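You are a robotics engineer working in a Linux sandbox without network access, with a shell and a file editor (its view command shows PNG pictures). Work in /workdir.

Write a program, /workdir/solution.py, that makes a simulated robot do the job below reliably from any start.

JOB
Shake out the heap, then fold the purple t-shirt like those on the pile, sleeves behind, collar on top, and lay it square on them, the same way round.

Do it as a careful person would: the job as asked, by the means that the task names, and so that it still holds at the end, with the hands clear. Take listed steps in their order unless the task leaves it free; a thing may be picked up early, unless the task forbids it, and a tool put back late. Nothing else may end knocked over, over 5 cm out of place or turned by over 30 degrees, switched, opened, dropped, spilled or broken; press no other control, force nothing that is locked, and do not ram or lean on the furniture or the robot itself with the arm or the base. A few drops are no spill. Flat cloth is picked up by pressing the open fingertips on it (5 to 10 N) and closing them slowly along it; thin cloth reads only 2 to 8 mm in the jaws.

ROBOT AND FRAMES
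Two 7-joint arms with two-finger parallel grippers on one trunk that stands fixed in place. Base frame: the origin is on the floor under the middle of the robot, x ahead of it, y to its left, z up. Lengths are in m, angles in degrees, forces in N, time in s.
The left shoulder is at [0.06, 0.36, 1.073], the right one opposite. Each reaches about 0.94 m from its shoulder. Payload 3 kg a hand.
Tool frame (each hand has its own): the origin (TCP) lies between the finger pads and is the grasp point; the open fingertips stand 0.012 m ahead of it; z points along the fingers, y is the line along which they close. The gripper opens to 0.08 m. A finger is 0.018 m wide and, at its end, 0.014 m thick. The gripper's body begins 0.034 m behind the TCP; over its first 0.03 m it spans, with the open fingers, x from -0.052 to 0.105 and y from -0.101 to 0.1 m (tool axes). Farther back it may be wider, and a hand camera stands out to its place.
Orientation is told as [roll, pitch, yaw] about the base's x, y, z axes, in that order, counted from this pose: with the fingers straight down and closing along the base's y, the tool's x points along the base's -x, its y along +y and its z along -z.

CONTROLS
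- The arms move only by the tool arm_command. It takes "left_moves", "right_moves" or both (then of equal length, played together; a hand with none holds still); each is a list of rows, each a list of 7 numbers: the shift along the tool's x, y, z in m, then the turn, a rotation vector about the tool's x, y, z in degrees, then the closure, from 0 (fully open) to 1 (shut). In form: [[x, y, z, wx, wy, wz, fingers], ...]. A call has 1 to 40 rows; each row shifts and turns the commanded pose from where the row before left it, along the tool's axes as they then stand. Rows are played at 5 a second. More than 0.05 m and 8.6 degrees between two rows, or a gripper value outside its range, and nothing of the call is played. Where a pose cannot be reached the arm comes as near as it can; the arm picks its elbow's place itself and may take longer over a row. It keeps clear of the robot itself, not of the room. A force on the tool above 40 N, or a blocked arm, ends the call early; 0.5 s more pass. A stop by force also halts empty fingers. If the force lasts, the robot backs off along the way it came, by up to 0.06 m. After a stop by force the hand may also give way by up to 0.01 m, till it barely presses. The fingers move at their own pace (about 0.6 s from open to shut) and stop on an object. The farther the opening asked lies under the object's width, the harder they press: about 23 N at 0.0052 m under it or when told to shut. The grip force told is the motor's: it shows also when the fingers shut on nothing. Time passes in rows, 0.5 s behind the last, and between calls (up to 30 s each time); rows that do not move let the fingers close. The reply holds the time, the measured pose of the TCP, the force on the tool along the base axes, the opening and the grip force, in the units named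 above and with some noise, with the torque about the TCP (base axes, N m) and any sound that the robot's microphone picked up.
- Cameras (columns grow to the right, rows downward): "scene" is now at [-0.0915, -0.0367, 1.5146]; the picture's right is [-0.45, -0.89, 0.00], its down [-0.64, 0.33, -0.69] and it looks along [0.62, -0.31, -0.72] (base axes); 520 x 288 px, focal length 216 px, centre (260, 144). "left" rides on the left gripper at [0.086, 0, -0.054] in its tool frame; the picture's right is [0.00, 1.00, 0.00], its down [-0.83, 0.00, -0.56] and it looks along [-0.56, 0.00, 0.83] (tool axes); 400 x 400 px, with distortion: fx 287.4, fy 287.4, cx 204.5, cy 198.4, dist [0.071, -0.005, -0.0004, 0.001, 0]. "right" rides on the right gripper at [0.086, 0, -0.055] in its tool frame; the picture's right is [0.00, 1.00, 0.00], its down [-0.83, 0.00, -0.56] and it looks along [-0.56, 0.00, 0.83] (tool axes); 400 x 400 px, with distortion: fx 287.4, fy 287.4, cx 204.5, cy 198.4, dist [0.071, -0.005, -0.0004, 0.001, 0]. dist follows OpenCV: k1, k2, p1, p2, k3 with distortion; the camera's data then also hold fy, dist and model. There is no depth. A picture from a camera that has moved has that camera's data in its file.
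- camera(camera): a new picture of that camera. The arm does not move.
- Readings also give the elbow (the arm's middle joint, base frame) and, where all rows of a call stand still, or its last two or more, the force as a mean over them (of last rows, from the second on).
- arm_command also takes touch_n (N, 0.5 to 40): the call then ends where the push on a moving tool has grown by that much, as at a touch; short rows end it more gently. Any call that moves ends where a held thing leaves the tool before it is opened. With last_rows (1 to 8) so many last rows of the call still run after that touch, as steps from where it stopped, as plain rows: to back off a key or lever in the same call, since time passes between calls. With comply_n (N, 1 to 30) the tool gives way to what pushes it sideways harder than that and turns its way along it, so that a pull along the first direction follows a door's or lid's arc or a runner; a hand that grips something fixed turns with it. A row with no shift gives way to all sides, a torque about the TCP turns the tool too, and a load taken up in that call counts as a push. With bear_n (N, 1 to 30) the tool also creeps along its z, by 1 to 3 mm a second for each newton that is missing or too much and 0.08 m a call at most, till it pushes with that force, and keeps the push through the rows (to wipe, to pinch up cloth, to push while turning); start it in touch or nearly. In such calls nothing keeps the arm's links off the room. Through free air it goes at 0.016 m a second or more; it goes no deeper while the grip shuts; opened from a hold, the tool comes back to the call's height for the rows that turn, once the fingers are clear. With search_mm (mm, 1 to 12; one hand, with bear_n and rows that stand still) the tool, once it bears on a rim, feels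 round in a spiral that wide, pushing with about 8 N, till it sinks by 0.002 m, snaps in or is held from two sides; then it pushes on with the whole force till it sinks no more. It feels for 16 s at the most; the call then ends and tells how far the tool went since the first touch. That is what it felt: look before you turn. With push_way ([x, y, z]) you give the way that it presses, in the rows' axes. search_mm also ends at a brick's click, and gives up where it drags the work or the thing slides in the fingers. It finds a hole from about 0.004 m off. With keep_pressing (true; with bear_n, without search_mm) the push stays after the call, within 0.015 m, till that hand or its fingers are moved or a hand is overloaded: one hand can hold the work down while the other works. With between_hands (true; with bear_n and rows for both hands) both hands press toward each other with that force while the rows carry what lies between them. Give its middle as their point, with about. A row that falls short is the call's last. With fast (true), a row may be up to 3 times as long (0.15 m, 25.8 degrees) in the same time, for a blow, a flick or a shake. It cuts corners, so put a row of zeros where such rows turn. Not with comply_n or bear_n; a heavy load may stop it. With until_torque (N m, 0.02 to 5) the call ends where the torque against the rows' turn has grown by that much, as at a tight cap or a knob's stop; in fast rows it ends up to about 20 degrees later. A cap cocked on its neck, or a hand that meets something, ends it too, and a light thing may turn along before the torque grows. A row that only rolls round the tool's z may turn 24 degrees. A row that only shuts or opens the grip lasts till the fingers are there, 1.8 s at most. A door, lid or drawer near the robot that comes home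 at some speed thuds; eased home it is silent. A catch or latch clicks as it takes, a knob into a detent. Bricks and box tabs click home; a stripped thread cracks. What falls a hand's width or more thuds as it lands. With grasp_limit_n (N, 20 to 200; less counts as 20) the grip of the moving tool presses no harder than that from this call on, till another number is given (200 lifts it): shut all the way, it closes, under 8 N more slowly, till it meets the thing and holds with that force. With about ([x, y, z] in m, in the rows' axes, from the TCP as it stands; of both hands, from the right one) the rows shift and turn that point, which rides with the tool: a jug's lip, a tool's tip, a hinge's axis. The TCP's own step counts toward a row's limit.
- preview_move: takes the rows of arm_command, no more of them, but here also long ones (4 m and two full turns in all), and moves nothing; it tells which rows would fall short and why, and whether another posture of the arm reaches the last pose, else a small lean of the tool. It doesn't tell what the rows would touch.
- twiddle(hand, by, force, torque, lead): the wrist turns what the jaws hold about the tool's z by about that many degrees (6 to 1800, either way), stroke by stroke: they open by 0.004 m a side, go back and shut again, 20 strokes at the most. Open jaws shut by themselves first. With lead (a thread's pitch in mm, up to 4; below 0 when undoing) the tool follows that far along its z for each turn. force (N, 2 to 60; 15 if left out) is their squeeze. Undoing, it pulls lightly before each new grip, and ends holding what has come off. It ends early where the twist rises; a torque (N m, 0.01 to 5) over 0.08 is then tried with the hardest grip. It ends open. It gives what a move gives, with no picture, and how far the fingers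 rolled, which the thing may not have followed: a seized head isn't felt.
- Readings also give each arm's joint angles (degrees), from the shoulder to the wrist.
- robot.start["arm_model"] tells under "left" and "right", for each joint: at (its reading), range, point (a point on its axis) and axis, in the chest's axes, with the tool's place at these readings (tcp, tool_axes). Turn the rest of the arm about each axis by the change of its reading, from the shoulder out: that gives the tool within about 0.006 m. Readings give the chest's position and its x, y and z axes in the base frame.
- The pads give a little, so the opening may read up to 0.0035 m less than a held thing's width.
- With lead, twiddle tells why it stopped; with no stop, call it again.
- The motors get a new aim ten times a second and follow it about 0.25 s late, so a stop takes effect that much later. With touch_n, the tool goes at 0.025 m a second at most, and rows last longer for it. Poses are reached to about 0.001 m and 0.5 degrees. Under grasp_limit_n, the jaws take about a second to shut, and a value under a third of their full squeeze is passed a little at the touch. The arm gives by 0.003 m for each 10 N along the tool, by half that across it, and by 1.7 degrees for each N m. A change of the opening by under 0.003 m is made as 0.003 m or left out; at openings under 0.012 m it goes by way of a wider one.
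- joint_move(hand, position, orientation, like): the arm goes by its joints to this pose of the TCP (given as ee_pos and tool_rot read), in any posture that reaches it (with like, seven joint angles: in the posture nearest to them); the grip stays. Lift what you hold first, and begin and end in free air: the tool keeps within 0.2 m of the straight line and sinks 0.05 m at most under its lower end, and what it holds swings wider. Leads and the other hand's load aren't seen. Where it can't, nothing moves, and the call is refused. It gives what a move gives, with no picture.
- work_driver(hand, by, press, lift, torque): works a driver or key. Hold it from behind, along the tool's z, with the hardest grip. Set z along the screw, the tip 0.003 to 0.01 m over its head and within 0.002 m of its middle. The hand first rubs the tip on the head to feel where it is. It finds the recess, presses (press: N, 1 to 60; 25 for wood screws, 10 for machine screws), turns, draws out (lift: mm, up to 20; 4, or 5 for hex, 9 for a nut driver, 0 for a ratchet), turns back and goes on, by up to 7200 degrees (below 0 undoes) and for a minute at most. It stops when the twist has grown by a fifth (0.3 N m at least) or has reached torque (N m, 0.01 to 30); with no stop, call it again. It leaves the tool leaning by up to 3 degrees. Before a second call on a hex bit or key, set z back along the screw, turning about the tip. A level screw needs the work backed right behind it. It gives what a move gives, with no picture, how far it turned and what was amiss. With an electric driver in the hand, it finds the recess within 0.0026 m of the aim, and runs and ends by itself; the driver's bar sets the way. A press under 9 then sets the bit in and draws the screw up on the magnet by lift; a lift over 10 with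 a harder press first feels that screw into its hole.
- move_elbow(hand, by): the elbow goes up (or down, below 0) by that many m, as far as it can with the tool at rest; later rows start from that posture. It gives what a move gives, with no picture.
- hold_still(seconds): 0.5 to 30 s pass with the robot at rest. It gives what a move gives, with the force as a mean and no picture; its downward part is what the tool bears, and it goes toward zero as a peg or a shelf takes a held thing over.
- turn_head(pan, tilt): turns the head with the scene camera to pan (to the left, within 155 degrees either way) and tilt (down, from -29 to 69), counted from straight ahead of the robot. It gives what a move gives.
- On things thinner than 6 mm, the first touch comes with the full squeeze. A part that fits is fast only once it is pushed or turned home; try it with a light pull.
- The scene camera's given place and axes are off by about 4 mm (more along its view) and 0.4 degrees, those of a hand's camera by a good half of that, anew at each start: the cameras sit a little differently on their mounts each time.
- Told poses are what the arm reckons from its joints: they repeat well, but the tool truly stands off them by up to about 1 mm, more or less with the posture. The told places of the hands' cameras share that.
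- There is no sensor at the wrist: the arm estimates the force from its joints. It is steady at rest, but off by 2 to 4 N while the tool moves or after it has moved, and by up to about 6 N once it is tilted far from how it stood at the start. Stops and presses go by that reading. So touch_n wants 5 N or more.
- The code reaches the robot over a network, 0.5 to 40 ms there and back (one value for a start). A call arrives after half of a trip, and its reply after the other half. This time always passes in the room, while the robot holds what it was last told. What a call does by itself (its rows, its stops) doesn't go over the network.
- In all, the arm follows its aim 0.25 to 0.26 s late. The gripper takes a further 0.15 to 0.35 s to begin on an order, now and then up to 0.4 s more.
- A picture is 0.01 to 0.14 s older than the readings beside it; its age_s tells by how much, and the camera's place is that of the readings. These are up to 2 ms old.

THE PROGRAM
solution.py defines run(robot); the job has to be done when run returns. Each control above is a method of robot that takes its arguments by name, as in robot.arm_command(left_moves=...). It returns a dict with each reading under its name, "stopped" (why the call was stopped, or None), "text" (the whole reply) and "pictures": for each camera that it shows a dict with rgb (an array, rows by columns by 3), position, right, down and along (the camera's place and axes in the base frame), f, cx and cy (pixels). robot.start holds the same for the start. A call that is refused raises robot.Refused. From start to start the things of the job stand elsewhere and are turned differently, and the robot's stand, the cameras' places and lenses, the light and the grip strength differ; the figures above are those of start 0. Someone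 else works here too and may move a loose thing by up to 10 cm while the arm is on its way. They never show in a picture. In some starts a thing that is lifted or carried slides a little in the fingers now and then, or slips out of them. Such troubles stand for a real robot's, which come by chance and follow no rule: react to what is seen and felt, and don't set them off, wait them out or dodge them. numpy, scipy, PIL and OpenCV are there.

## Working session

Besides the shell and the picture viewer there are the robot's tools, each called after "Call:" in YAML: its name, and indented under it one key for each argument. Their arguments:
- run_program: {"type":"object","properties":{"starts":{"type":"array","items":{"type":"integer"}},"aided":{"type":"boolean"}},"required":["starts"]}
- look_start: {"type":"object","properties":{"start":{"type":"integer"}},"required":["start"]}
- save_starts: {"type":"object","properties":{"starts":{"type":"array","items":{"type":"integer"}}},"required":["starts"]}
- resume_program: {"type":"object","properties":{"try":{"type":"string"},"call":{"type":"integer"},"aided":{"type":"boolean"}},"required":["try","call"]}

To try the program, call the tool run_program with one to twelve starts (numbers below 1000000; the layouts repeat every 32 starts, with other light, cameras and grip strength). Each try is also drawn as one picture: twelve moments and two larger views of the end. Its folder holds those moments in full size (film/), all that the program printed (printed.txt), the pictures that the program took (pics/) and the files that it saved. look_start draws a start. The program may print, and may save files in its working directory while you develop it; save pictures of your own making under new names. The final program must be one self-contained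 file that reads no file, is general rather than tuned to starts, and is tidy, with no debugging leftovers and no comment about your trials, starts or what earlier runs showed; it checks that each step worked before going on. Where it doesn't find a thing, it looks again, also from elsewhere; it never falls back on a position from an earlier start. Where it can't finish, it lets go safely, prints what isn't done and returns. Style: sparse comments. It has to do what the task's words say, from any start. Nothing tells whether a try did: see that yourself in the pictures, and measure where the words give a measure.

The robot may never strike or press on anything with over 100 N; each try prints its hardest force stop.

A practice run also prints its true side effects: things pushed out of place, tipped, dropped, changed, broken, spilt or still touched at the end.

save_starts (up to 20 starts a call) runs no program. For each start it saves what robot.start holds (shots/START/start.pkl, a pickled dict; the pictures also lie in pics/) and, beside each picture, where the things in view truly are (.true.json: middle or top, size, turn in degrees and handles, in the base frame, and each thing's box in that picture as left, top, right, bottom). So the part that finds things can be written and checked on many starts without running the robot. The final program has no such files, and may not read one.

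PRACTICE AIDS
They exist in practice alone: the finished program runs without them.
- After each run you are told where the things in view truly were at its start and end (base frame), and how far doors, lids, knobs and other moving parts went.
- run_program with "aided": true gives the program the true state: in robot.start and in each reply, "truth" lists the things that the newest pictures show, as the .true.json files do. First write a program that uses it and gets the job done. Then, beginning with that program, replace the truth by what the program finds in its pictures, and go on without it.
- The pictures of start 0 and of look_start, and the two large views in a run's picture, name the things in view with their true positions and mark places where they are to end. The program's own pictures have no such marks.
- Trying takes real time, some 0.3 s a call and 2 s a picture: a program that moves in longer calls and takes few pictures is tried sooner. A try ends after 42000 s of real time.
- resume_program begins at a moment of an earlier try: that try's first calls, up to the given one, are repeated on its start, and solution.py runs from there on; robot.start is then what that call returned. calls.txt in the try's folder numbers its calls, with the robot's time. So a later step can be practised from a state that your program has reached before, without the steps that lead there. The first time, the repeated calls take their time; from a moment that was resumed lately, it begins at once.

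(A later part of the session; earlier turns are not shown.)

Call:
run_program:
  starts: [66,71,76,84,87,94]
  aided: true

```text
start 66: the program ran to its end; ended at 224 s after 112 calls; force stops 0; side effects: none; picture: runs/027_start66/film.png
truly, at the start (base frame, m): purple t-shirt middle [0.673, -0.313, 0.79], its own corners (two of the hem, then the upper outer ends) [[0.789, -0.321, 0.749], [0.729, -0.298, 0.749], [0.678, -0.182, 0.758], [0.727, -0.258, 0.748]], the middle of its top edge [0.602, -0.284, 0.771], 13% lying open
truly, at the end (base frame, m): purple t-shirt middle [0.684, -0.198, 0.776], its own corners (two of the hem, then the upper outer ends) [[0.584, -0.053, 0.749], [0.618, -0.282, 0.757], [0.548, -0.202, 0.758], [0.818, -0.309, 0.79]], the middle of its top edge [0.641, -0.236, 0.817], 22% lying open; paperback book middle [0.649, 0.407, 0.739], turned -87.0 degrees; paperback book middle [0.651, 0.404, 0.728], turned -91.0 degrees
truly, parts that move: high A sharp key turns from 0 (shut) to 5 (open) degrees: -0 at the start, -0 to -0 on the way, -0 at the end; top C key turns from 0 (shut) to 5 (open) degrees: -0 at the start, -0 to -0 on the way, -0 at the end; high B key turns from 0 (shut) to 5 (open) degrees: -0 at the start, -0 to -0 on the way, -0 at the end; high E key turns from 0 (shut) to 5 (open) degrees: -0 at the start, -0 to -0 on the way, -0 at the end
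fold: the left hand holds nothing
Not done: the shirt does not lie neatly folded on the pile.

start 71: the program ran to its end; ended at 208 s after 111 calls; force stops 0; side effects: none; picture: runs/027_start71/film.png
truly, at the start (base frame, m): purple t-shirt middle [0.656, -0.231, 0.79], its own corners (two of the hem, then the upper outer ends) [[0.641, -0.346, 0.749], [0.668, -0.287, 0.748], [0.787, -0.244, 0.758], [0.708, -0.288, 0.748]], the middle of its top edge [0.689, -0.162, 0.77], 13% lying open
truly, at the end (base frame, m): purple t-shirt middle [0.604, -0.336, 0.776], its own corners (two of the hem, then the upper outer ends) [[0.611, -0.454, 0.748], [0.617, -0.064, 0.749], [0.597, -0.123, 0.753], [0.558, -0.34, 0.811]], the middle of its top edge [0.642, -0.359, 0.775], 25% lying open; paperback book middle [0.584, 0.481, 0.739], turned -81.0 degrees; paperback book middle [0.586, 0.478, 0.728], turned -85.0 degrees
truly, parts that move: top C key turns from 0 (shut) to 5 (open) degrees: -0 at the start, -0 to -0 on the way, -0 at the end; high B key turns from 0 (shut) to 5 (open) degrees: -0 at the start, -0 to -0 on the way, -0 at the end; high E key turns from 0 (shut) to 5 (open) degrees: -0 at the start, -0 to -0 on the way, -0 at the end
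fold: the shirt did not open out
fold: the right hand holds nothing
Not done: the shirt does not lie neatly folded on the pile.

start 76: the program ran to its end; ended at 291 s after 156 calls; force stops 0; side effects: none; picture: runs/027_start76/film.png
truly, at the start (base frame, m): purple t-shirt middle [0.688, -0.193, 0.788], its own corners (two of the hem, then the upper outer ends) [[0.653, -0.331, 0.748], [0.67, -0.194, 0.748], [0.77, -0.274, 0.749], [0.614, -0.267, 0.747]], the middle of its top edge [0.688, -0.053, 0.755], 13% lying open; paperback book middle [0.557, 0.506, 0.738], turned -78.0 degrees; paperback book middle [0.56, 0.503, 0.727], turned -82.0 degrees
truly, at the end (base frame, m): purple t-shirt middle [0.703, -0.238, 0.754], its own corners (two of the hem, then the upper outer ends) [[0.696, 0.111, 0.754], [0.462, 0.06, 0.748], [0.477, -0.483, 0.735], [0.718, -0.399, 0.766]], the middle of its top edge [0.805, -0.439, 0.758], 63% lying open; paperback book middle [0.557, 0.506, 0.738], turned -78.0 degrees; paperback book middle [0.56, 0.503, 0.727], turned -82.0 degrees
fold: the shirt would not lie flat
Not done: the shirt does not lie neatly folded on the pile.

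start 84: the program ran to its end; ended at 448 s after 220 calls; force stops 0; side effects: none; picture: runs/027_start84/film.png
truly, at the start (base frame, m): purple t-shirt middle [0.667, -0.216, 0.781], its own corners (two of the hem, then the upper outer ends) [[0.777, -0.251, 0.74], [0.724, -0.214, 0.739], [0.702, -0.09, 0.748], [0.732, -0.175, 0.739]], the middle of its top edge [0.604, -0.171, 0.761], 13% lying open
truly, at the end (base frame, m): purple t-shirt middle [0.759, -0.603, 0.79], its own corners (two of the hem, then the upper outer ends) [[0.883, -0.571, 0.784], [0.872, -0.675, 0.782], [0.85, -0.55, 0.804], [0.81, -0.521, 0.787]], the middle of its top edge [0.948, -0.648, 0.782], 30% lying open; paperback book middle [0.581, 0.502, 0.73], turned -82.0 degrees; paperback book middle [0.584, 0.499, 0.719], turned -86.0 degrees
truly, parts that move: high A sharp key turns from 0 (shut) to 5 (open) degrees: -0 at the start, -0 to -0 on the way, -0 at the end; high G sharp key turns from 0 (shut) to 5 (open) degrees: -0 at the start, -0 to -0 on the way, -0 at the end; high F sharp key turns from 0 (shut) to 5 (open) degrees: -0 at the start, -0 to -0 on the way, -0 at the end; high D sharp key turns from 0 (shut) to 5 (open) degrees: -0 at the start, -0 to -0 on the way, -0 at the end; top C key turns from 0 (shut) to 5 (open) degrees: -0 at the start, -0 to -0 on the way, -0 at the end; high B key turns from 0 (shut) to 5 (open) degrees: -0 at the start, -0 to -0 on the way, -0 at the end; high C sharp key turns from 0 (shut) to 5 (open) degrees: -0 at the start, -0 to -0 on the way, -0 at the end; high A key turns from 0 (shut) to 5 (open) degrees: -0 at the start, -0 to -0 on the way, -0 at the end
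fold: the shirt did not open out

start 87: the program ran to its end; ended at 423 s after 215 calls; force stops 0; side effects: none; picture: runs/027_start87/film.png
truly, at the start (base frame, m): purple t-shirt middle [0.684, -0.215, 0.782], its own corners (two of the hem, then the upper outer ends) [[0.58, -0.119, 0.742], [0.692, -0.199, 0.742], [0.574, -0.249, 0.743], [0.654, -0.115, 0.741]], the middle of its top edge [0.807, -0.282, 0.749], 13% lying open
truly, at the end (base frame, m): purple t-shirt middle [0.775, -0.507, 0.792], its own corners (two of the hem, then the upper outer ends) [[0.897, -0.456, 0.788], [0.915, -0.532, 0.787], [0.833, -0.423, 0.797], [0.857, -0.458, 0.788]], the middle of its top edge [0.961, -0.494, 0.781], 28% lying open; paperback book middle [0.595, 0.492, 0.732], turned -81.0 degrees; paperback book middle [0.597, 0.489, 0.721], turned -85.0 degrees
truly, parts that move: high A sharp key turns from 0 (shut) to 5 (open) degrees: -0 at the start, -0 to -0 on the way, -0 at the end; top C key turns from 0 (shut) to 5 (open) degrees: -0 at the start, -0 to -0 on the way, -0 at the end; high B key turns from 0 (shut) to 5 (open) degrees: -0 at the start, -0 to -0 on the way, -0 at the end; high F key turns from 0 (shut) to 5 (open) degrees: -0 at the start, -0 to -0 on the way, -0 at the end; high E key turns from 0 (shut) to 5 (open) degrees: -0 at the start, -0 to -0 on the way, -0 at the end; middle B key turns from 0 (shut) to 5 (open) degrees: -0 at the start, -0 to -0 on the way, -0 at the end
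fold: the shirt did not open out

start 94: the program ran to its end; ended at 318 s after 154 calls; force stops 0; side effects: none; picture: runs/027_start94/film.png
truly, at the start (base frame, m): purple t-shirt middle [0.679, -0.161, 0.791], its own corners (two of the hem, then the upper outer ends) [[0.578, -0.217, 0.75], [0.641, -0.204, 0.75], [0.746, -0.274, 0.759], [0.664, -0.237, 0.749]], the middle of its top edge [0.755, -0.148, 0.771], 13% lying open
truly, at the end (base frame, m): purple t-shirt middle [0.662, -0.043, 0.793], its own corners (two of the hem, then the upper outer ends) [[0.624, -0.076, 0.834], [0.67, 0.019, 0.872], [0.705, -0.064, 0.749], [0.579, -0.067, 0.749]], the middle of its top edge [0.724, -0.088, 0.75], 16% lying open; paperback book middle [0.558, 0.531, 0.74], turned -77.0 degrees; paperback book middle [0.561, 0.528, 0.729], turned -81.0 degrees
fold: the shirt did not open out
fold: the shirt did not open out
fold: the shirt did not open out
fold: the shirt did not open out
Not done: the shirt does not lie neatly folded on the pile.
```

```bash
cd /workdir && for s in 66 71 76 84 87 94; do echo "== $s"; awk '/^[0-9]/{c=$1;t=$2} /^# (length|hold|TROUBLE|flat|side|box|corners|drawn|berth|roll|judge|hang)/{print c,t,$0}' runs/027_start$s/trace.txt | cut -c1-230; done
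```

```text
== 66
17 32.9 # length 0.524
24 51.5 # length 0.698
31 68.5 # length 0.76
47 86.8 # hang 0.8 -0.124 0.438 0.1853 0.308 0.062
47 86.8 # hold hem and far cuff
57 107.7 # hang 0.6038 0.242 0.582 0.288 0.17 0.444
57 107.7 # hold hem and shoulder
63 121.0 # flat Frame([0.715,0.0546],2.5) Frame([0.6628,0.0497],1.0) [0.0041,0.0113,0.0317] [0.2138,0.2165,0.2178,0.219,0.2204,0.2211,0.2208,0.22,0.2191,0.2143,0.2094] 0
75 145.6 # flat Frame([0.715,0.0546],2.5) Frame([0.6997,0.0458],3.0) [0.0034,0.0165,0.0235] [0.1347,0.1347,0.135,0.1354,0.14,0.1434,0.1451,0.1463,0.148,0.151,0.153] 1163
87 168.2 # flat Frame([0.715,0.0546],2.5) Frame([0.7064,0.0504],3.5) [0.003,0.0243,0.0283] [0.1311,0.1308,0.1311,0.1313,0.132,0.1324,0.1328,0.1341,0.1348,0.1379,0.1428] 0
87 168.2 # side {left:[-0.1179,0.0213],right:[-0.1531,0.569]} Frame([0.6076,0.0444],0.6)
90 175.3 # TROUBLE the left hand holds nothing
== 71
17 31.8 # length 0.478
24 49.5 # length 0.668
31 66.2 # length 0.72
38 85.1 # length 0.83
48 101.1 # hang 0.7561 0.058 0.342 0.1318 0.202 0.098
48 101.1 # hold hem and side
63 124.2 # hang 0.5804 0.196 0.43 0.2151 0.546 0.404
63 124.2 # hold hem and side
77 145.9 # hang 0.7041 -0.064 0.31 0.1266 0.368 0.13
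77 145.9 # hold hem and side
90 167.2 # hang 0.4256 0.172 0.528 0.1598 0.326 0.082
90 167.2 # hold tangle
90 167.2 # TROUBLE the shirt did not open out
93 173.4 # length 0.738
99 185.8 # TROUBLE the right hand holds nothing
== 76
17 33.8 # length 0.314
24 52.8 # length 0.68
31 71.2 # length 0.69
38 92.1 # length 0.72
53 110.4 # hang 0.7551 -0.056 0.41 0.1861 0.356 0.056
53 110.4 # hold hem and far cuff
67 130.4 # hang 0.5798 0.022 0.596 0.2489 0.222 0.44
67 130.4 # hold hem and side
81 150.6 # hang 0.7277 -0.152 0.452 0.1811 0.352 0.094
81 150.6 # hold hem and far cuff
91 170.8 # hang 0.601 0.21 0.536 0.2568 0.184 0.374
91 170.8 # hold hem and shoulder
96 180.5 # flat Frame([0.6815,0.1147],11.2) Frame([0.7092,0.0753],0.1) [0.0029,0.0256,0.0614] [0.1685,0.1784,0.1883,0.1961,0.204,0.2159,0.2258,0.2297,0.2415,0.2375,0.1734] 2712
109 204.4 # flat Frame([0.6815,0.1147],11.2) Frame([0.6823,0.1152],6.2) [0.003,0.0188,0.0233] [0.1345,0.1402,0.1475,0.1534,0.1623,0.1688,0.173,0.1782,0.1842,0.1887,0.1941] 0
121 227.5 # flat Frame([0.6815,0.1147],11.2) Frame([0.6777,0.0826],13.6) [0.0042,0.0176,0.0221] [0.1324,0.1346,0.1359,0.1353,0.1352,0.1385,0.1401,0.1406,0.1419,0.1442,0.1449] 1137
132 248.7 # flat Frame([0.6815,0.1147],11.2) Frame([0.6677,0.0991],15.4) [0.0025,0.014,0.0182] [0.1286,0.1263,0.1278,0.1307,0.1334,0.1357,0.1375,0.1385,0.1387,0.1391,0.1401] 0
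145 272.2 # flat Frame([0.6815,0.1147],11.2) Frame([0.6651,0.1067],13.3) [0.0037,0.0153,0.0197] [0.1321,0.1326,0.1323,0.1326,0.1372,0.1387,0.1393,0.1414,0.145,0.1476,0.1492] 1626
145 272.2 # TROUBLE the shirt would not lie flat
== 84
17 33.3 # length 0.496
24 51.7 # length 0.706
31 68.6 # length 0.76
45 86.3 # hang 0.7974 -0.054 0.338 0.1094 0.184 0.07
45 86.3 # hold tangle
45 86.3 # TROUBLE the shirt did not open out
48 92.3 # length 0.756
55 109.6 # length 0.802
68 127.3 # hang 0.7695 0.104 0.37 0.1855 0.376 0.164
68 127.3 # hold cuff and far hem
76 145.3 # hang 0.5828 -0.216 0.548 0.2703 0.188 0.54
76 145.3 # hold hem and side
89 168.3 # hang 0.564 -0.052 0.546 0.2268 0.424 0.492
89 168.3 # hold cuffs
103 189.0 # hang 0.7564 -0.19 0.422 0.1757 0.308 0.12
103 189.0 # hold hem and far cuff
111 207.7 # hang 0.58 0.232 0.576 0.2834 0.174 0.418
111 207.7 # hold hem and shoulder
117 223.0 # flat Frame([0.6775,0.1158],7.5) Frame([0.6465,0.1395],4.8) [0.0036,0.0155,0.0311] [0.1989,0.1995,0.1988,0.1968,0.1953,0.1904,0.1909,0.1899,0.1858,0.1871,0.1874] 3024
129 245.7 # flat Frame([0.6775,0.1158],7.5) Frame([0.6683,0.1093],6.5) [0.0037,0.0188,0.0232] [0.1241,0.1273,0.1298,0.133,0.1369,0.1399,0.1417,0.1445,0.1483,0.1526,0.1578] 0
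129 245.7 # side {left:[-0.1047,0.018],right:[-0.1479,0.5685]} Frame([0.5602,0.0971],6.1)
137 262.6 # box Frame([0.5811,-0.2623],2.3) [0.2806,0.6823]
141 270.9 # corners Frame([0.5814,-0.2498],2.3) [[-0.1181,-0.3145],[0.1181,-0.3136]]
143 273.9 # drawn 0.3856 [-0.1303,0.1304] [-0.1262,0.1399]
149 284.2 # box Frame([0.5894,-0.1737],-2.4) [0.2866,0.3352]
151 290.3 # corners Frame([0.5897,-0.1612],-3.9) [[-0.1248,-0.1311],[0.1233,-0.1378]]
153 293.2 # drawn 0.2065
159 302.8 # box Frame([0.5977,0.0729],1.4) [0.2905,0.1887]
159 302.8 # berth Frame([0.5922,-0.0222],-3.9) 0 Frame([0.5787,-0.2228],86.1)
196 380.4 # box Frame([0.598,0.074],0.0) [0.292,0.188]
196 380.4 # roll -0.0282
198 387.3 # corners Frame([0.5912,-0.0221],-3.9) [[-0.1153,-0.0285],[0.1352,-0.0293]]
202 396.6 # judge [0.0131,0.0018,-0.0101,0.0127] [0.0157,0.0114,0.001,0.0235] True
== 87
17 33.4 # length 0.392
24 50.8 # length 0.732
37 68.9 # hang 0.6829 -0.216 0.374 0.167 0.49 0.194
37 68.9 # hold tangle
37 68.9 # TROUBLE the shirt did not open out
40 74.8 # length 0.724
47 93.7 # length 0.768
59 109.4 # hang 0.7752 0.01 0.352 0.1591 0.314 0.15
59 109.4 # hold cuff and far hem
71 128.4 # hang 0.5617 0.198 0.554 0.225 0.448 0.482
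71 128.4 # hold cuffs
86 152.4 # hang 0.7533 -0.154 0.464 0.1657 0.28 0.096
86 152.4 # hold hem and far cuff
97 174.3 # hang 0.615 0.242 0.572 0.2938 0.164 0.466
97 174.3 # hold hem and shoulder
103 188.1 # flat Frame([0.7021,0.1169],8.5) Frame([0.6576,0.0967],7.7) [0.0022,0.0079,0.0213] [0.189,0.1922,0.1977,0.2046,0.2059,0.2131,0.2172,0.2184,0.2196,0.2158,0.2129] 0
115 210.8 # flat Frame([0.7021,0.1169],8.5) Frame([0.7023,0.0986],8.0) [0.004,0.0108,0.0162] [0.1304,0.1328,0.1363,0.1387,0.1359,0.1381,0.1413,0.1437,0.1466,0.1484,0.1516] 1304
127 234.3 # flat Frame([0.7021,0.1169],8.5) Frame([0.7059,0.104],8.7) [0.0051,0.0177,0.0206] [0.1206,0.1229,0.1263,0.131,0.1311,0.1337,0.1346,0.1376,0.14,0.1443,0.1489] 0
127 234.3 # side {left:[-0.1068,0.0234],right:[-0.1621,0.5568]} Frame([0.5968,0.0874],7.6)
135 251.8 # box Frame([0.6087,-0.2593],4.3) [0.2718,0.6782]
139 259.3 # corners Frame([0.6137,-0.2464],3.1) [[-0.1107,-0.3122],[0.1113,-0.3134]]
141 262.2 # drawn 0.3863 [-0.1322,0.1219] [-0.1328,0.1212]
146 270.5 # box Frame([0.6085,-0.1699],4.0) [0.2831,0.3361]
148 276.5 # corners Frame([0.6049,-0.1576],2.4) [[-0.1216,-0.1269],[0.1174,-0.1447]]
150 279.4 # drawn 0.2134
157 291.5 # box Frame([0.6021,0.0511],2.5) [0.2711,0.1878]
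157 291.5 # berth Frame([0.604,-0.0428],2.4) 2 Frame([0.6058,-0.2438],90.4)
186 352.6 # box Frame([0.6013,0.0508],2.5) [0.2728,0.1878]
186 352.6 # roll -0.0279
188 359.3 # corners Frame([0.604,-0.0431],2.4) [[-0.1087,-0.0297],[0.1133,-0.0284]]
192 368.8 # judge [0.0066,-0.018,-0.0157,0.0105] [0.0113,-0.0056,-0.0118,0.0186] True
== 94
26 49.8 # length 0.524
33 68.3 # length 0.822
40 82.7 # hang 0.66 0.164 0.444 0.2244 0.52 0.37
40 82.7 # hold tangle
40 82.7 # TROUBLE the shirt did not open out
43 88.7 # length 0.798
50 107.8 # length 0.738
60 122.4 # hang 0.6855 -0.19 0.336 0.1533 0.49 0.196
60 122.4 # hold tangle
60 122.4 # TROUBLE the shirt did not open out
63 128.3 # length 0.746
71 148.7 # length 0.738
83 164.9 # hang 0.7399 -0.188 0.268 0.1107 0.394 0.102
83 164.9 # hold tangle
83 164.9 # TROUBLE the shirt did not open out
86 170.9 # length 0.704
93 190.9 # length 0.668
100 211.4 # length 0.696
107 229.6 # length 0.686
120 247.8 # hang 0.7564 -0.14 0.324 0.1403 0.406 0.096
120 247.8 # hold hem and side
132 268.1 # hang 0.4087 0.07 0.61 0.1729 0.276 0.548
132 268.1 # hold tangle
132 268.1 # TROUBLE the shirt did not open out
```

View /workdir/runs/027_start84/film.png

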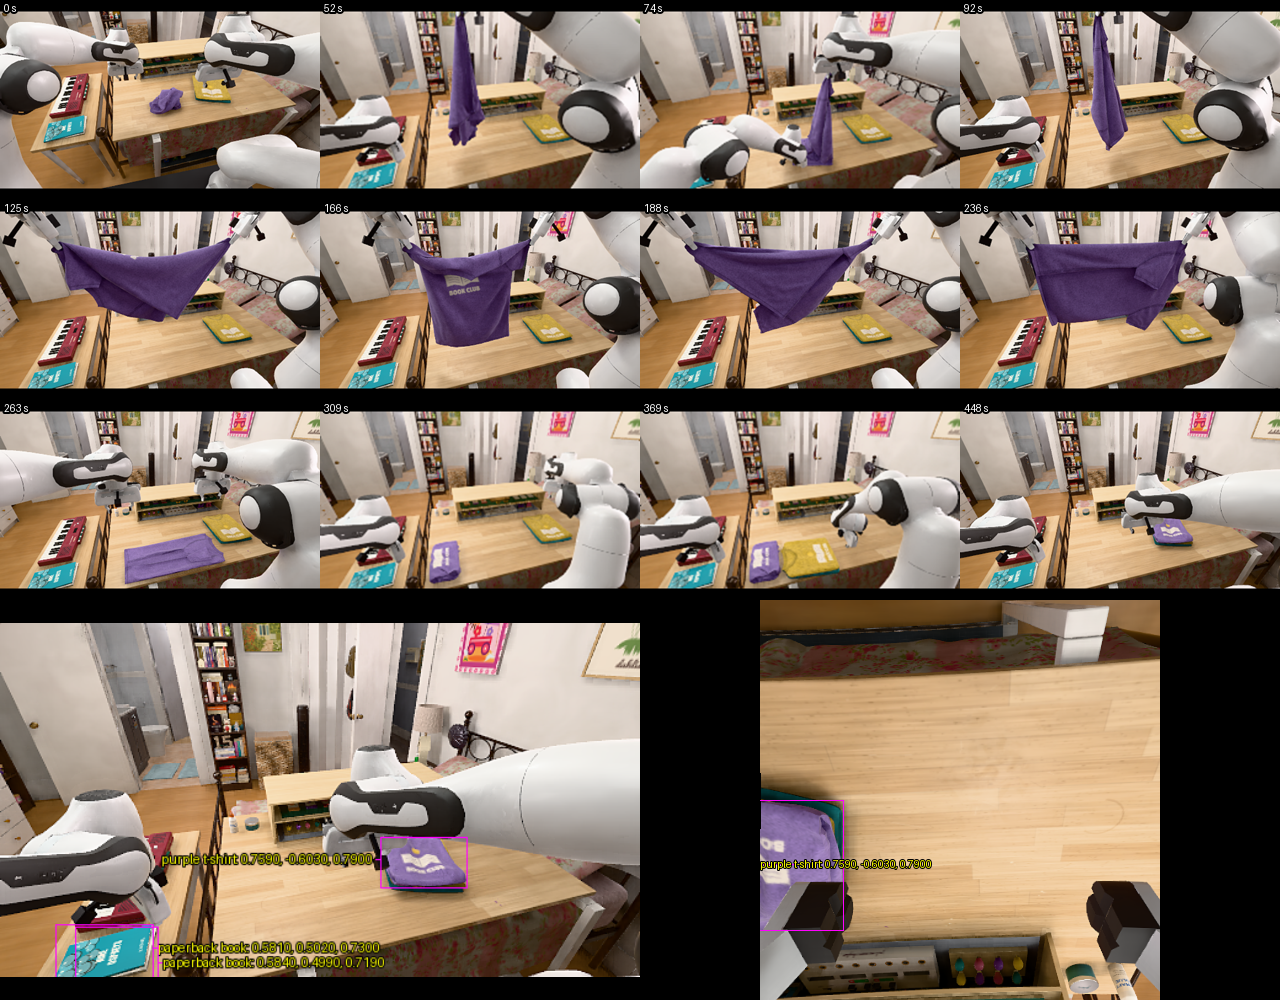

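```bash
cd /workdir && cat vs.py story.py raw.py && ls runs/027_start84/ runs/027_start84/pics | head -120
```

```text
from tools import *
ims=[]
for f in sorted(glob.glob('runs/%s*/v*.jpg'%sys.argv[1]))[int(sys.argv[2]) if len(sys.argv)>2 else 0:]:
    im=cv2.imread(f)[100:420,110:560].copy(); cv2.putText(im,f[-7:-4],(3,310),0,0.7,(0,0,255),2); ims.append(im)
mont(ims,'pics/m.png',3,1.1)
from hang import *
def story(run,lo=0,hi=999,skip=('take_tail','pick_up','see_pile','shake','survey')):
    S=states(run); ims=[]
    for s,n in zip(S,S[1:]+[{'where':''}]):
        if not max(lo,14)<=s['call']<=hi or any(k in s['where'] for k in skip): continue
        f=run+'/v%03d.jpg'%s['call']; im=None
        if 'spread' in s['where'] and 'spread' not in n['where']:
            sh=upright(load(s['file']),s['l'],s['r']); im=np.clip(sh.rgb[:350,50:500,::-1]*1.5,0,255).astype(np.uint8).copy()
            if s['T'] is not None:
                for k,c in enumerate(sh.cell(s['T'])): cv2.putText(im,'HHCCN'[k],(int(c[1])-54,int(c[0])+5),0,0.7,(0,200,0),2)
        elif os.path.exists(f): im=cv2.imread(f)[80:430,130:580].copy()
        if im is not None:
            cv2.putText(im,run.split('start')[1]+' %d'%s['call'],(3,340),0,0.8,(0,0,255),2); ims.append(im)
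    return ims
if __name__=='__main__':
    cols=int(sys.argv[1]); ims=[]
    for a in sys.argv[2:]:
        a=a.split(':'); ims+=story(glob.glob('runs/%s_*start%s'%tuple(a[0].split('_')))[0],*map(int,a[1:]))
    mont(ims,'pics/m.png',cols,min(1.3,1800/450/cols))
from hang import *
# raw.py COLS SCALE 018_0:117,119 ... : raw pictures by call number
ims=[]
for a in sys.argv[3:]:
    r,c=a.split(':'); S={s['call']:s for s in states(glob.glob('runs/%s_*start%s'%tuple(r.split('_')))[0])}
    for k in c.split(','):
        im=cv2.imread(S[int(k)]['file'])
        if im.shape[1]==520: im=cv2.resize(im[68:288,150:450],(545,400),interpolation=cv2.INTER_CUBIC)
        cv2.putText(im,r+' '+k,(3,15),0,0.5,(0,0,255),1); ims.append(im)
mont(ims,'pics/m.png',int(sys.argv[1]),float(sys.argv[2]))
runs/027_start84/:
calls.txt
film
film.png
pics
printed.txt
solution.py
trace.txt
v013.jpg
v020.jpg
v027.jpg
v033.jpg
v051.jpg
v057.jpg
v072.jpg
v080.jpg
v093.jpg
v107.jpg
v117.jpg
v129.jpg
v137.jpg
v138.jpg
v143.jpg
v149.jpg
v153.jpg
v159.jpg
v196.jpg
v202.jpg

runs/027_start84/pics:
000_left.json
000_left.png
000_right.json
000_right.png
000_scene.json
000_scene.png
002_left.json
002_left.png
007_right.json
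007_right.png
012_right.json
012_right.png
014_left.json
014_left.png
015_right.json
015_right.png
021_scene.json
021_scene.png
025_right.json
025_right.png
031_scene.json
031_scene.png
035_right.json
035_right.png
041_scene.json
041_scene.png
043_left.json
043_left.png
049_scene.json
049_scene.png
051_scene.json
051_scene.png
053_scene.json
053_scene.png
055_scene.json
055_scene.png
057_scene.json
057_scene.png
061_scene.json
061_scene.png
065_right.json
065_right.png
070_scene.json
070_scene.png
072_left.json
072_left.png
078_scene.json
078_scene.png
080_scene.json
080_scene.png
082_scene.json
082_scene.png
084_scene.json
084_scene.png
089_right.json
089_right.png
094_scene.json
094_scene.png
099_right.json
099_right.png
105_scene.json
105_scene.png
107_scene.json
107_scene.png
109_scene.json
109_scene.png
113_left.json
113_left.png
118_scene.json
118_scene.png
120_scene.json
120_scene.png
122_scene.json
122_scene.png
124_scene.json
124_scene.png
128_right.json
128_right.png
133_scene.json
133_scene.png
139_left.json
139_left.png
140_right.json
140_right.png
146_scene.json
146_scene.png
148_scene.json
148_scene.png
152_left.json
152_left.png
```

```bash
cd /workdir && grep -n "look" runs/027_start84/trace.txt | tail -12; grep -n "look" runs/027_start87/trace.txt | tail -12; ls runs/027_start84/film
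```

```text
565:183 356.3 look<search<see_pile ['right']
578:186 364.0 look<search<see_pile ['right']
591:189 371.1 look<search<see_pile ['right']
604:192 377.3 look<search<see_pile ['right']
616:195 380.4 look<view<overview ['left']
618:196 380.4 look<view<overview ['right']
638:202 396.6 look<view<judge ['right']
645:204 397.4 look<search<see_pile ['right']
664:209 416.2 look<search<see_pile ['right']
680:213 428.6 look<search<see_pile ['right']
693:216 436.8 look<search<see_pile ['right']
706:219 445.2 look<search<see_pile ['right']
552:179 341.4 look<search<see_pile ['right']
565:182 349.6 look<search<see_pile ['right']
577:185 352.6 look<view<overview ['left']
579:186 352.6 look<view<overview ['right']
599:192 368.8 look<view<judge ['right']
606:194 369.7 look<search<see_pile ['right']
622:198 379.2 look<search<see_pile ['right']
638:202 392.8 look<search<see_pile ['right']
651:205 400.4 look<search<see_pile ['right']
664:208 407.3 look<search<see_pile ['right']
677:211 414.1 look<search<see_pile ['right']
690:214 420.9 look<search<see_pile ['right']
00_0s.png
01_52s.png
02_74s.png
03_92s.png
04_125s.png
05_166s.png
06_188s.png
07_236s.png
08_263s.png
09_309s.png
10_369s.png
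11_448s.png
```

```bash
cd /workdir && python3 raw.py 3 1.5 027_84:192,202,219 027_87:182,192,214
```

```text
(no output)
```

View /workdir/pics/m.png

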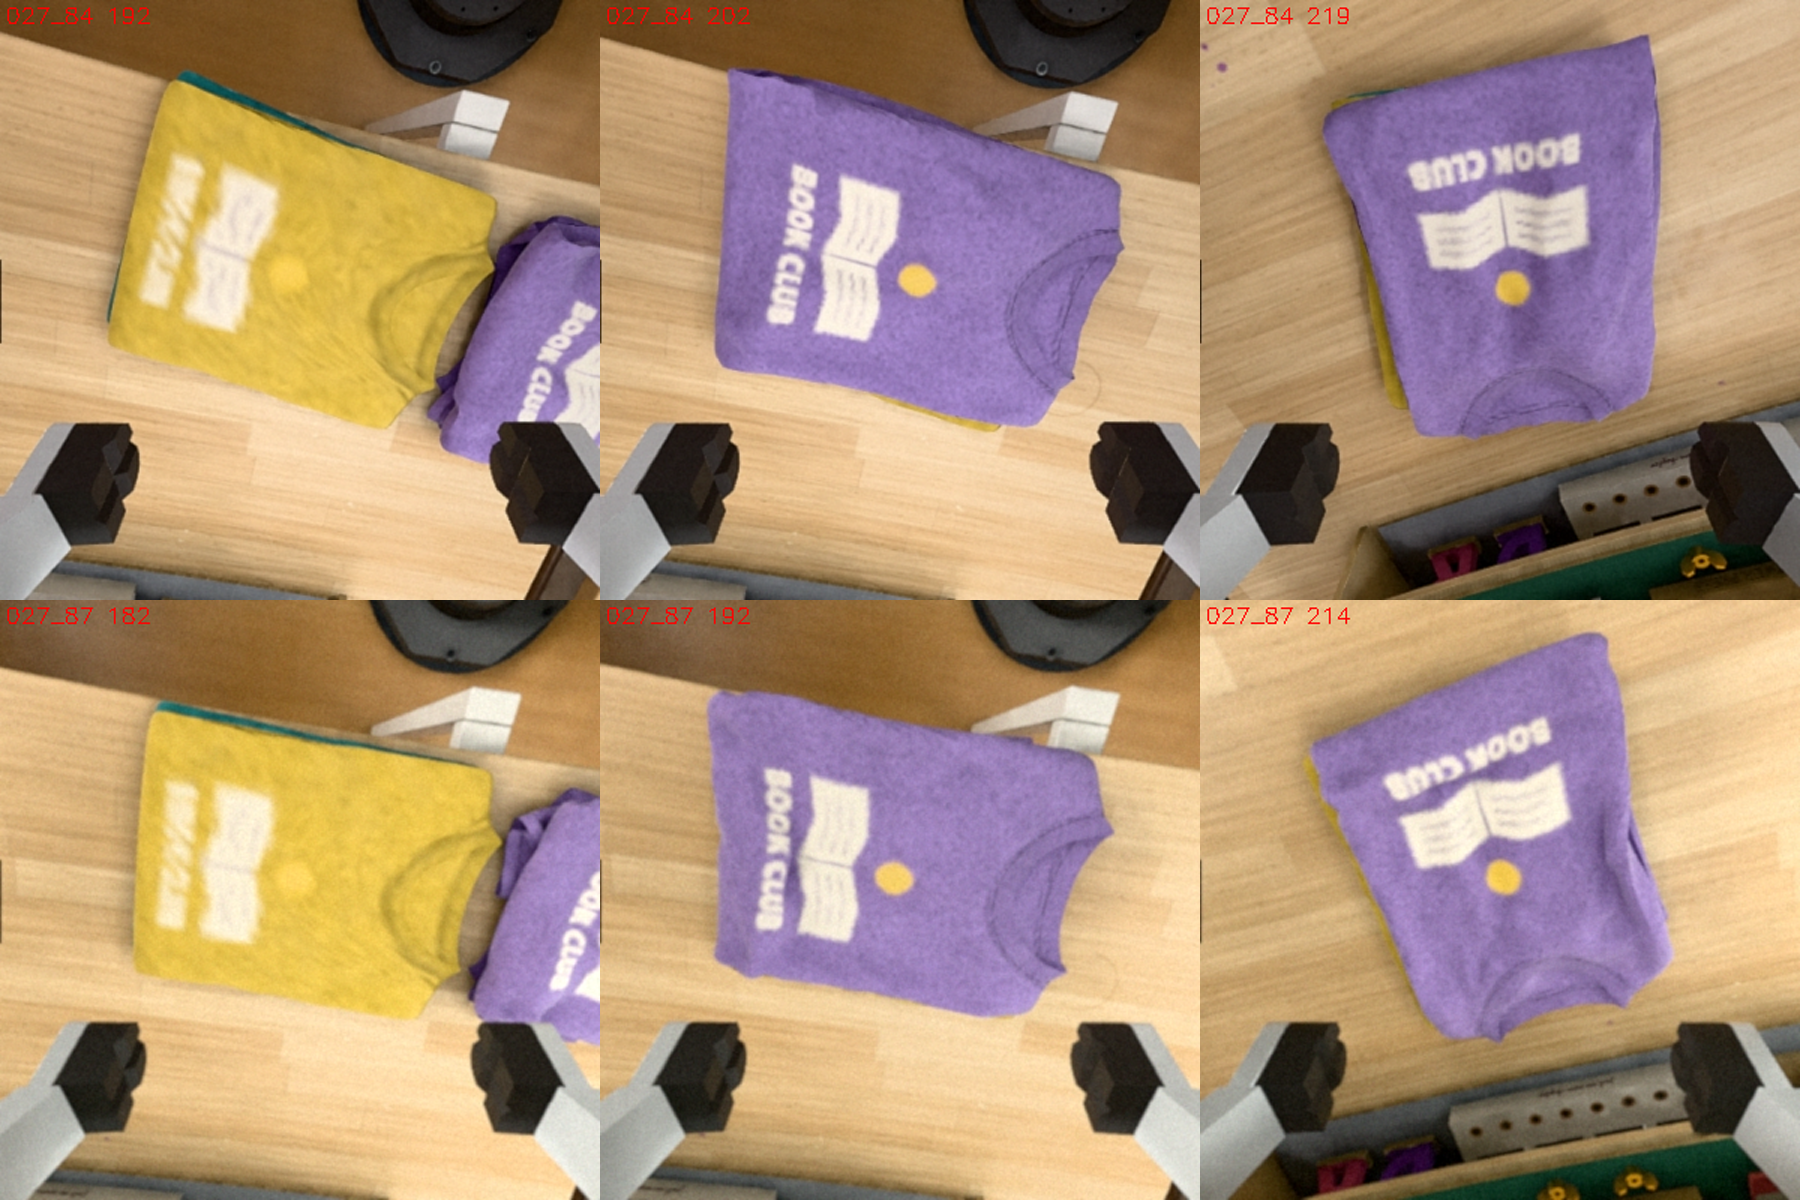

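```bash
cd /workdir && python3 story.py 5 027_71 027_94 027_84:0:112 
```

```text
(no output)
```

View /workdir/pics/m.png

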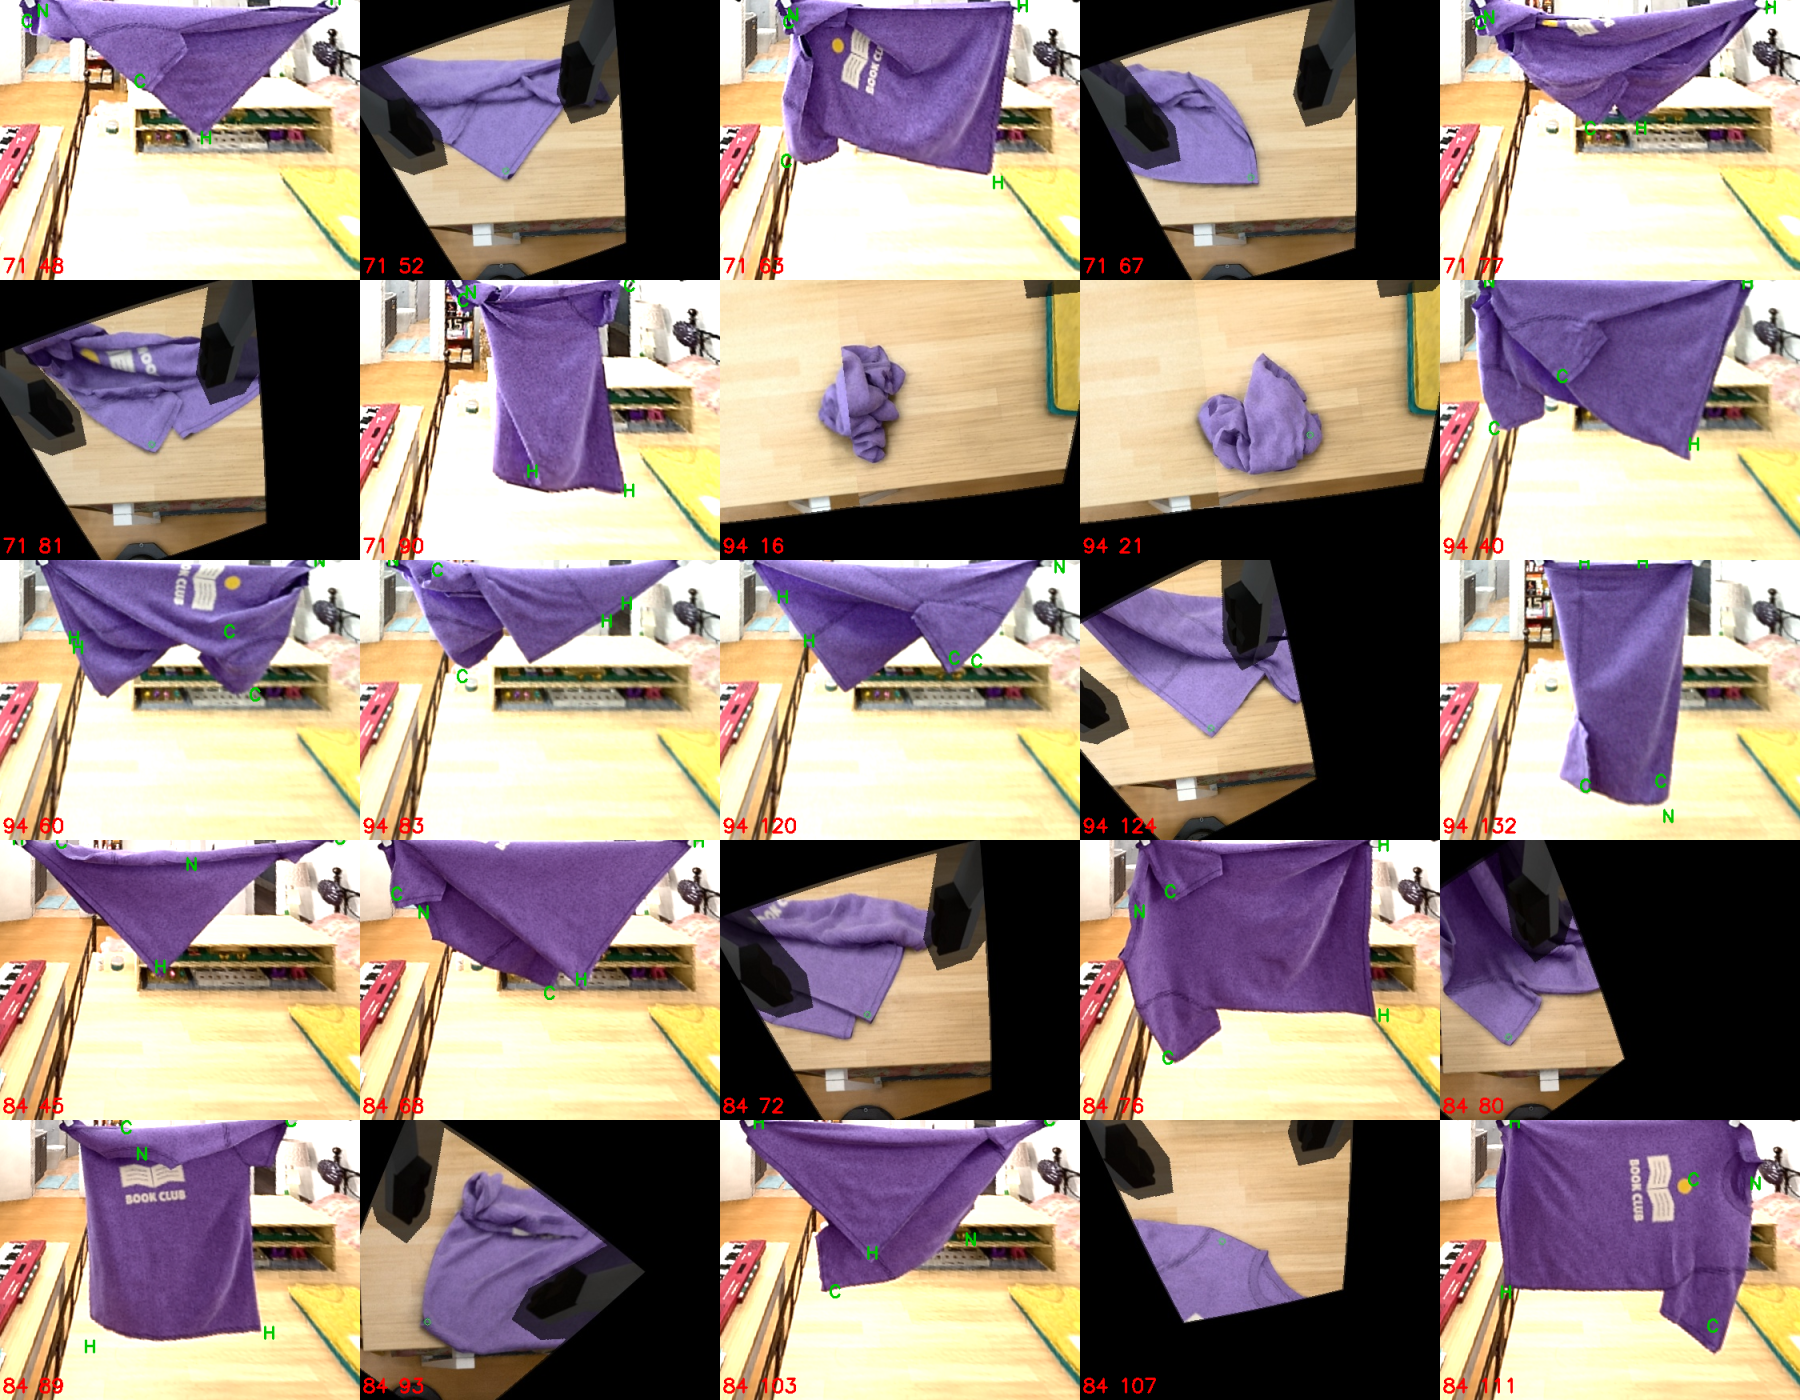

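```bash
cd /workdir && python3 story.py 5 027_66 027_76 027_87:0:100 
```

```text
(no output)
```

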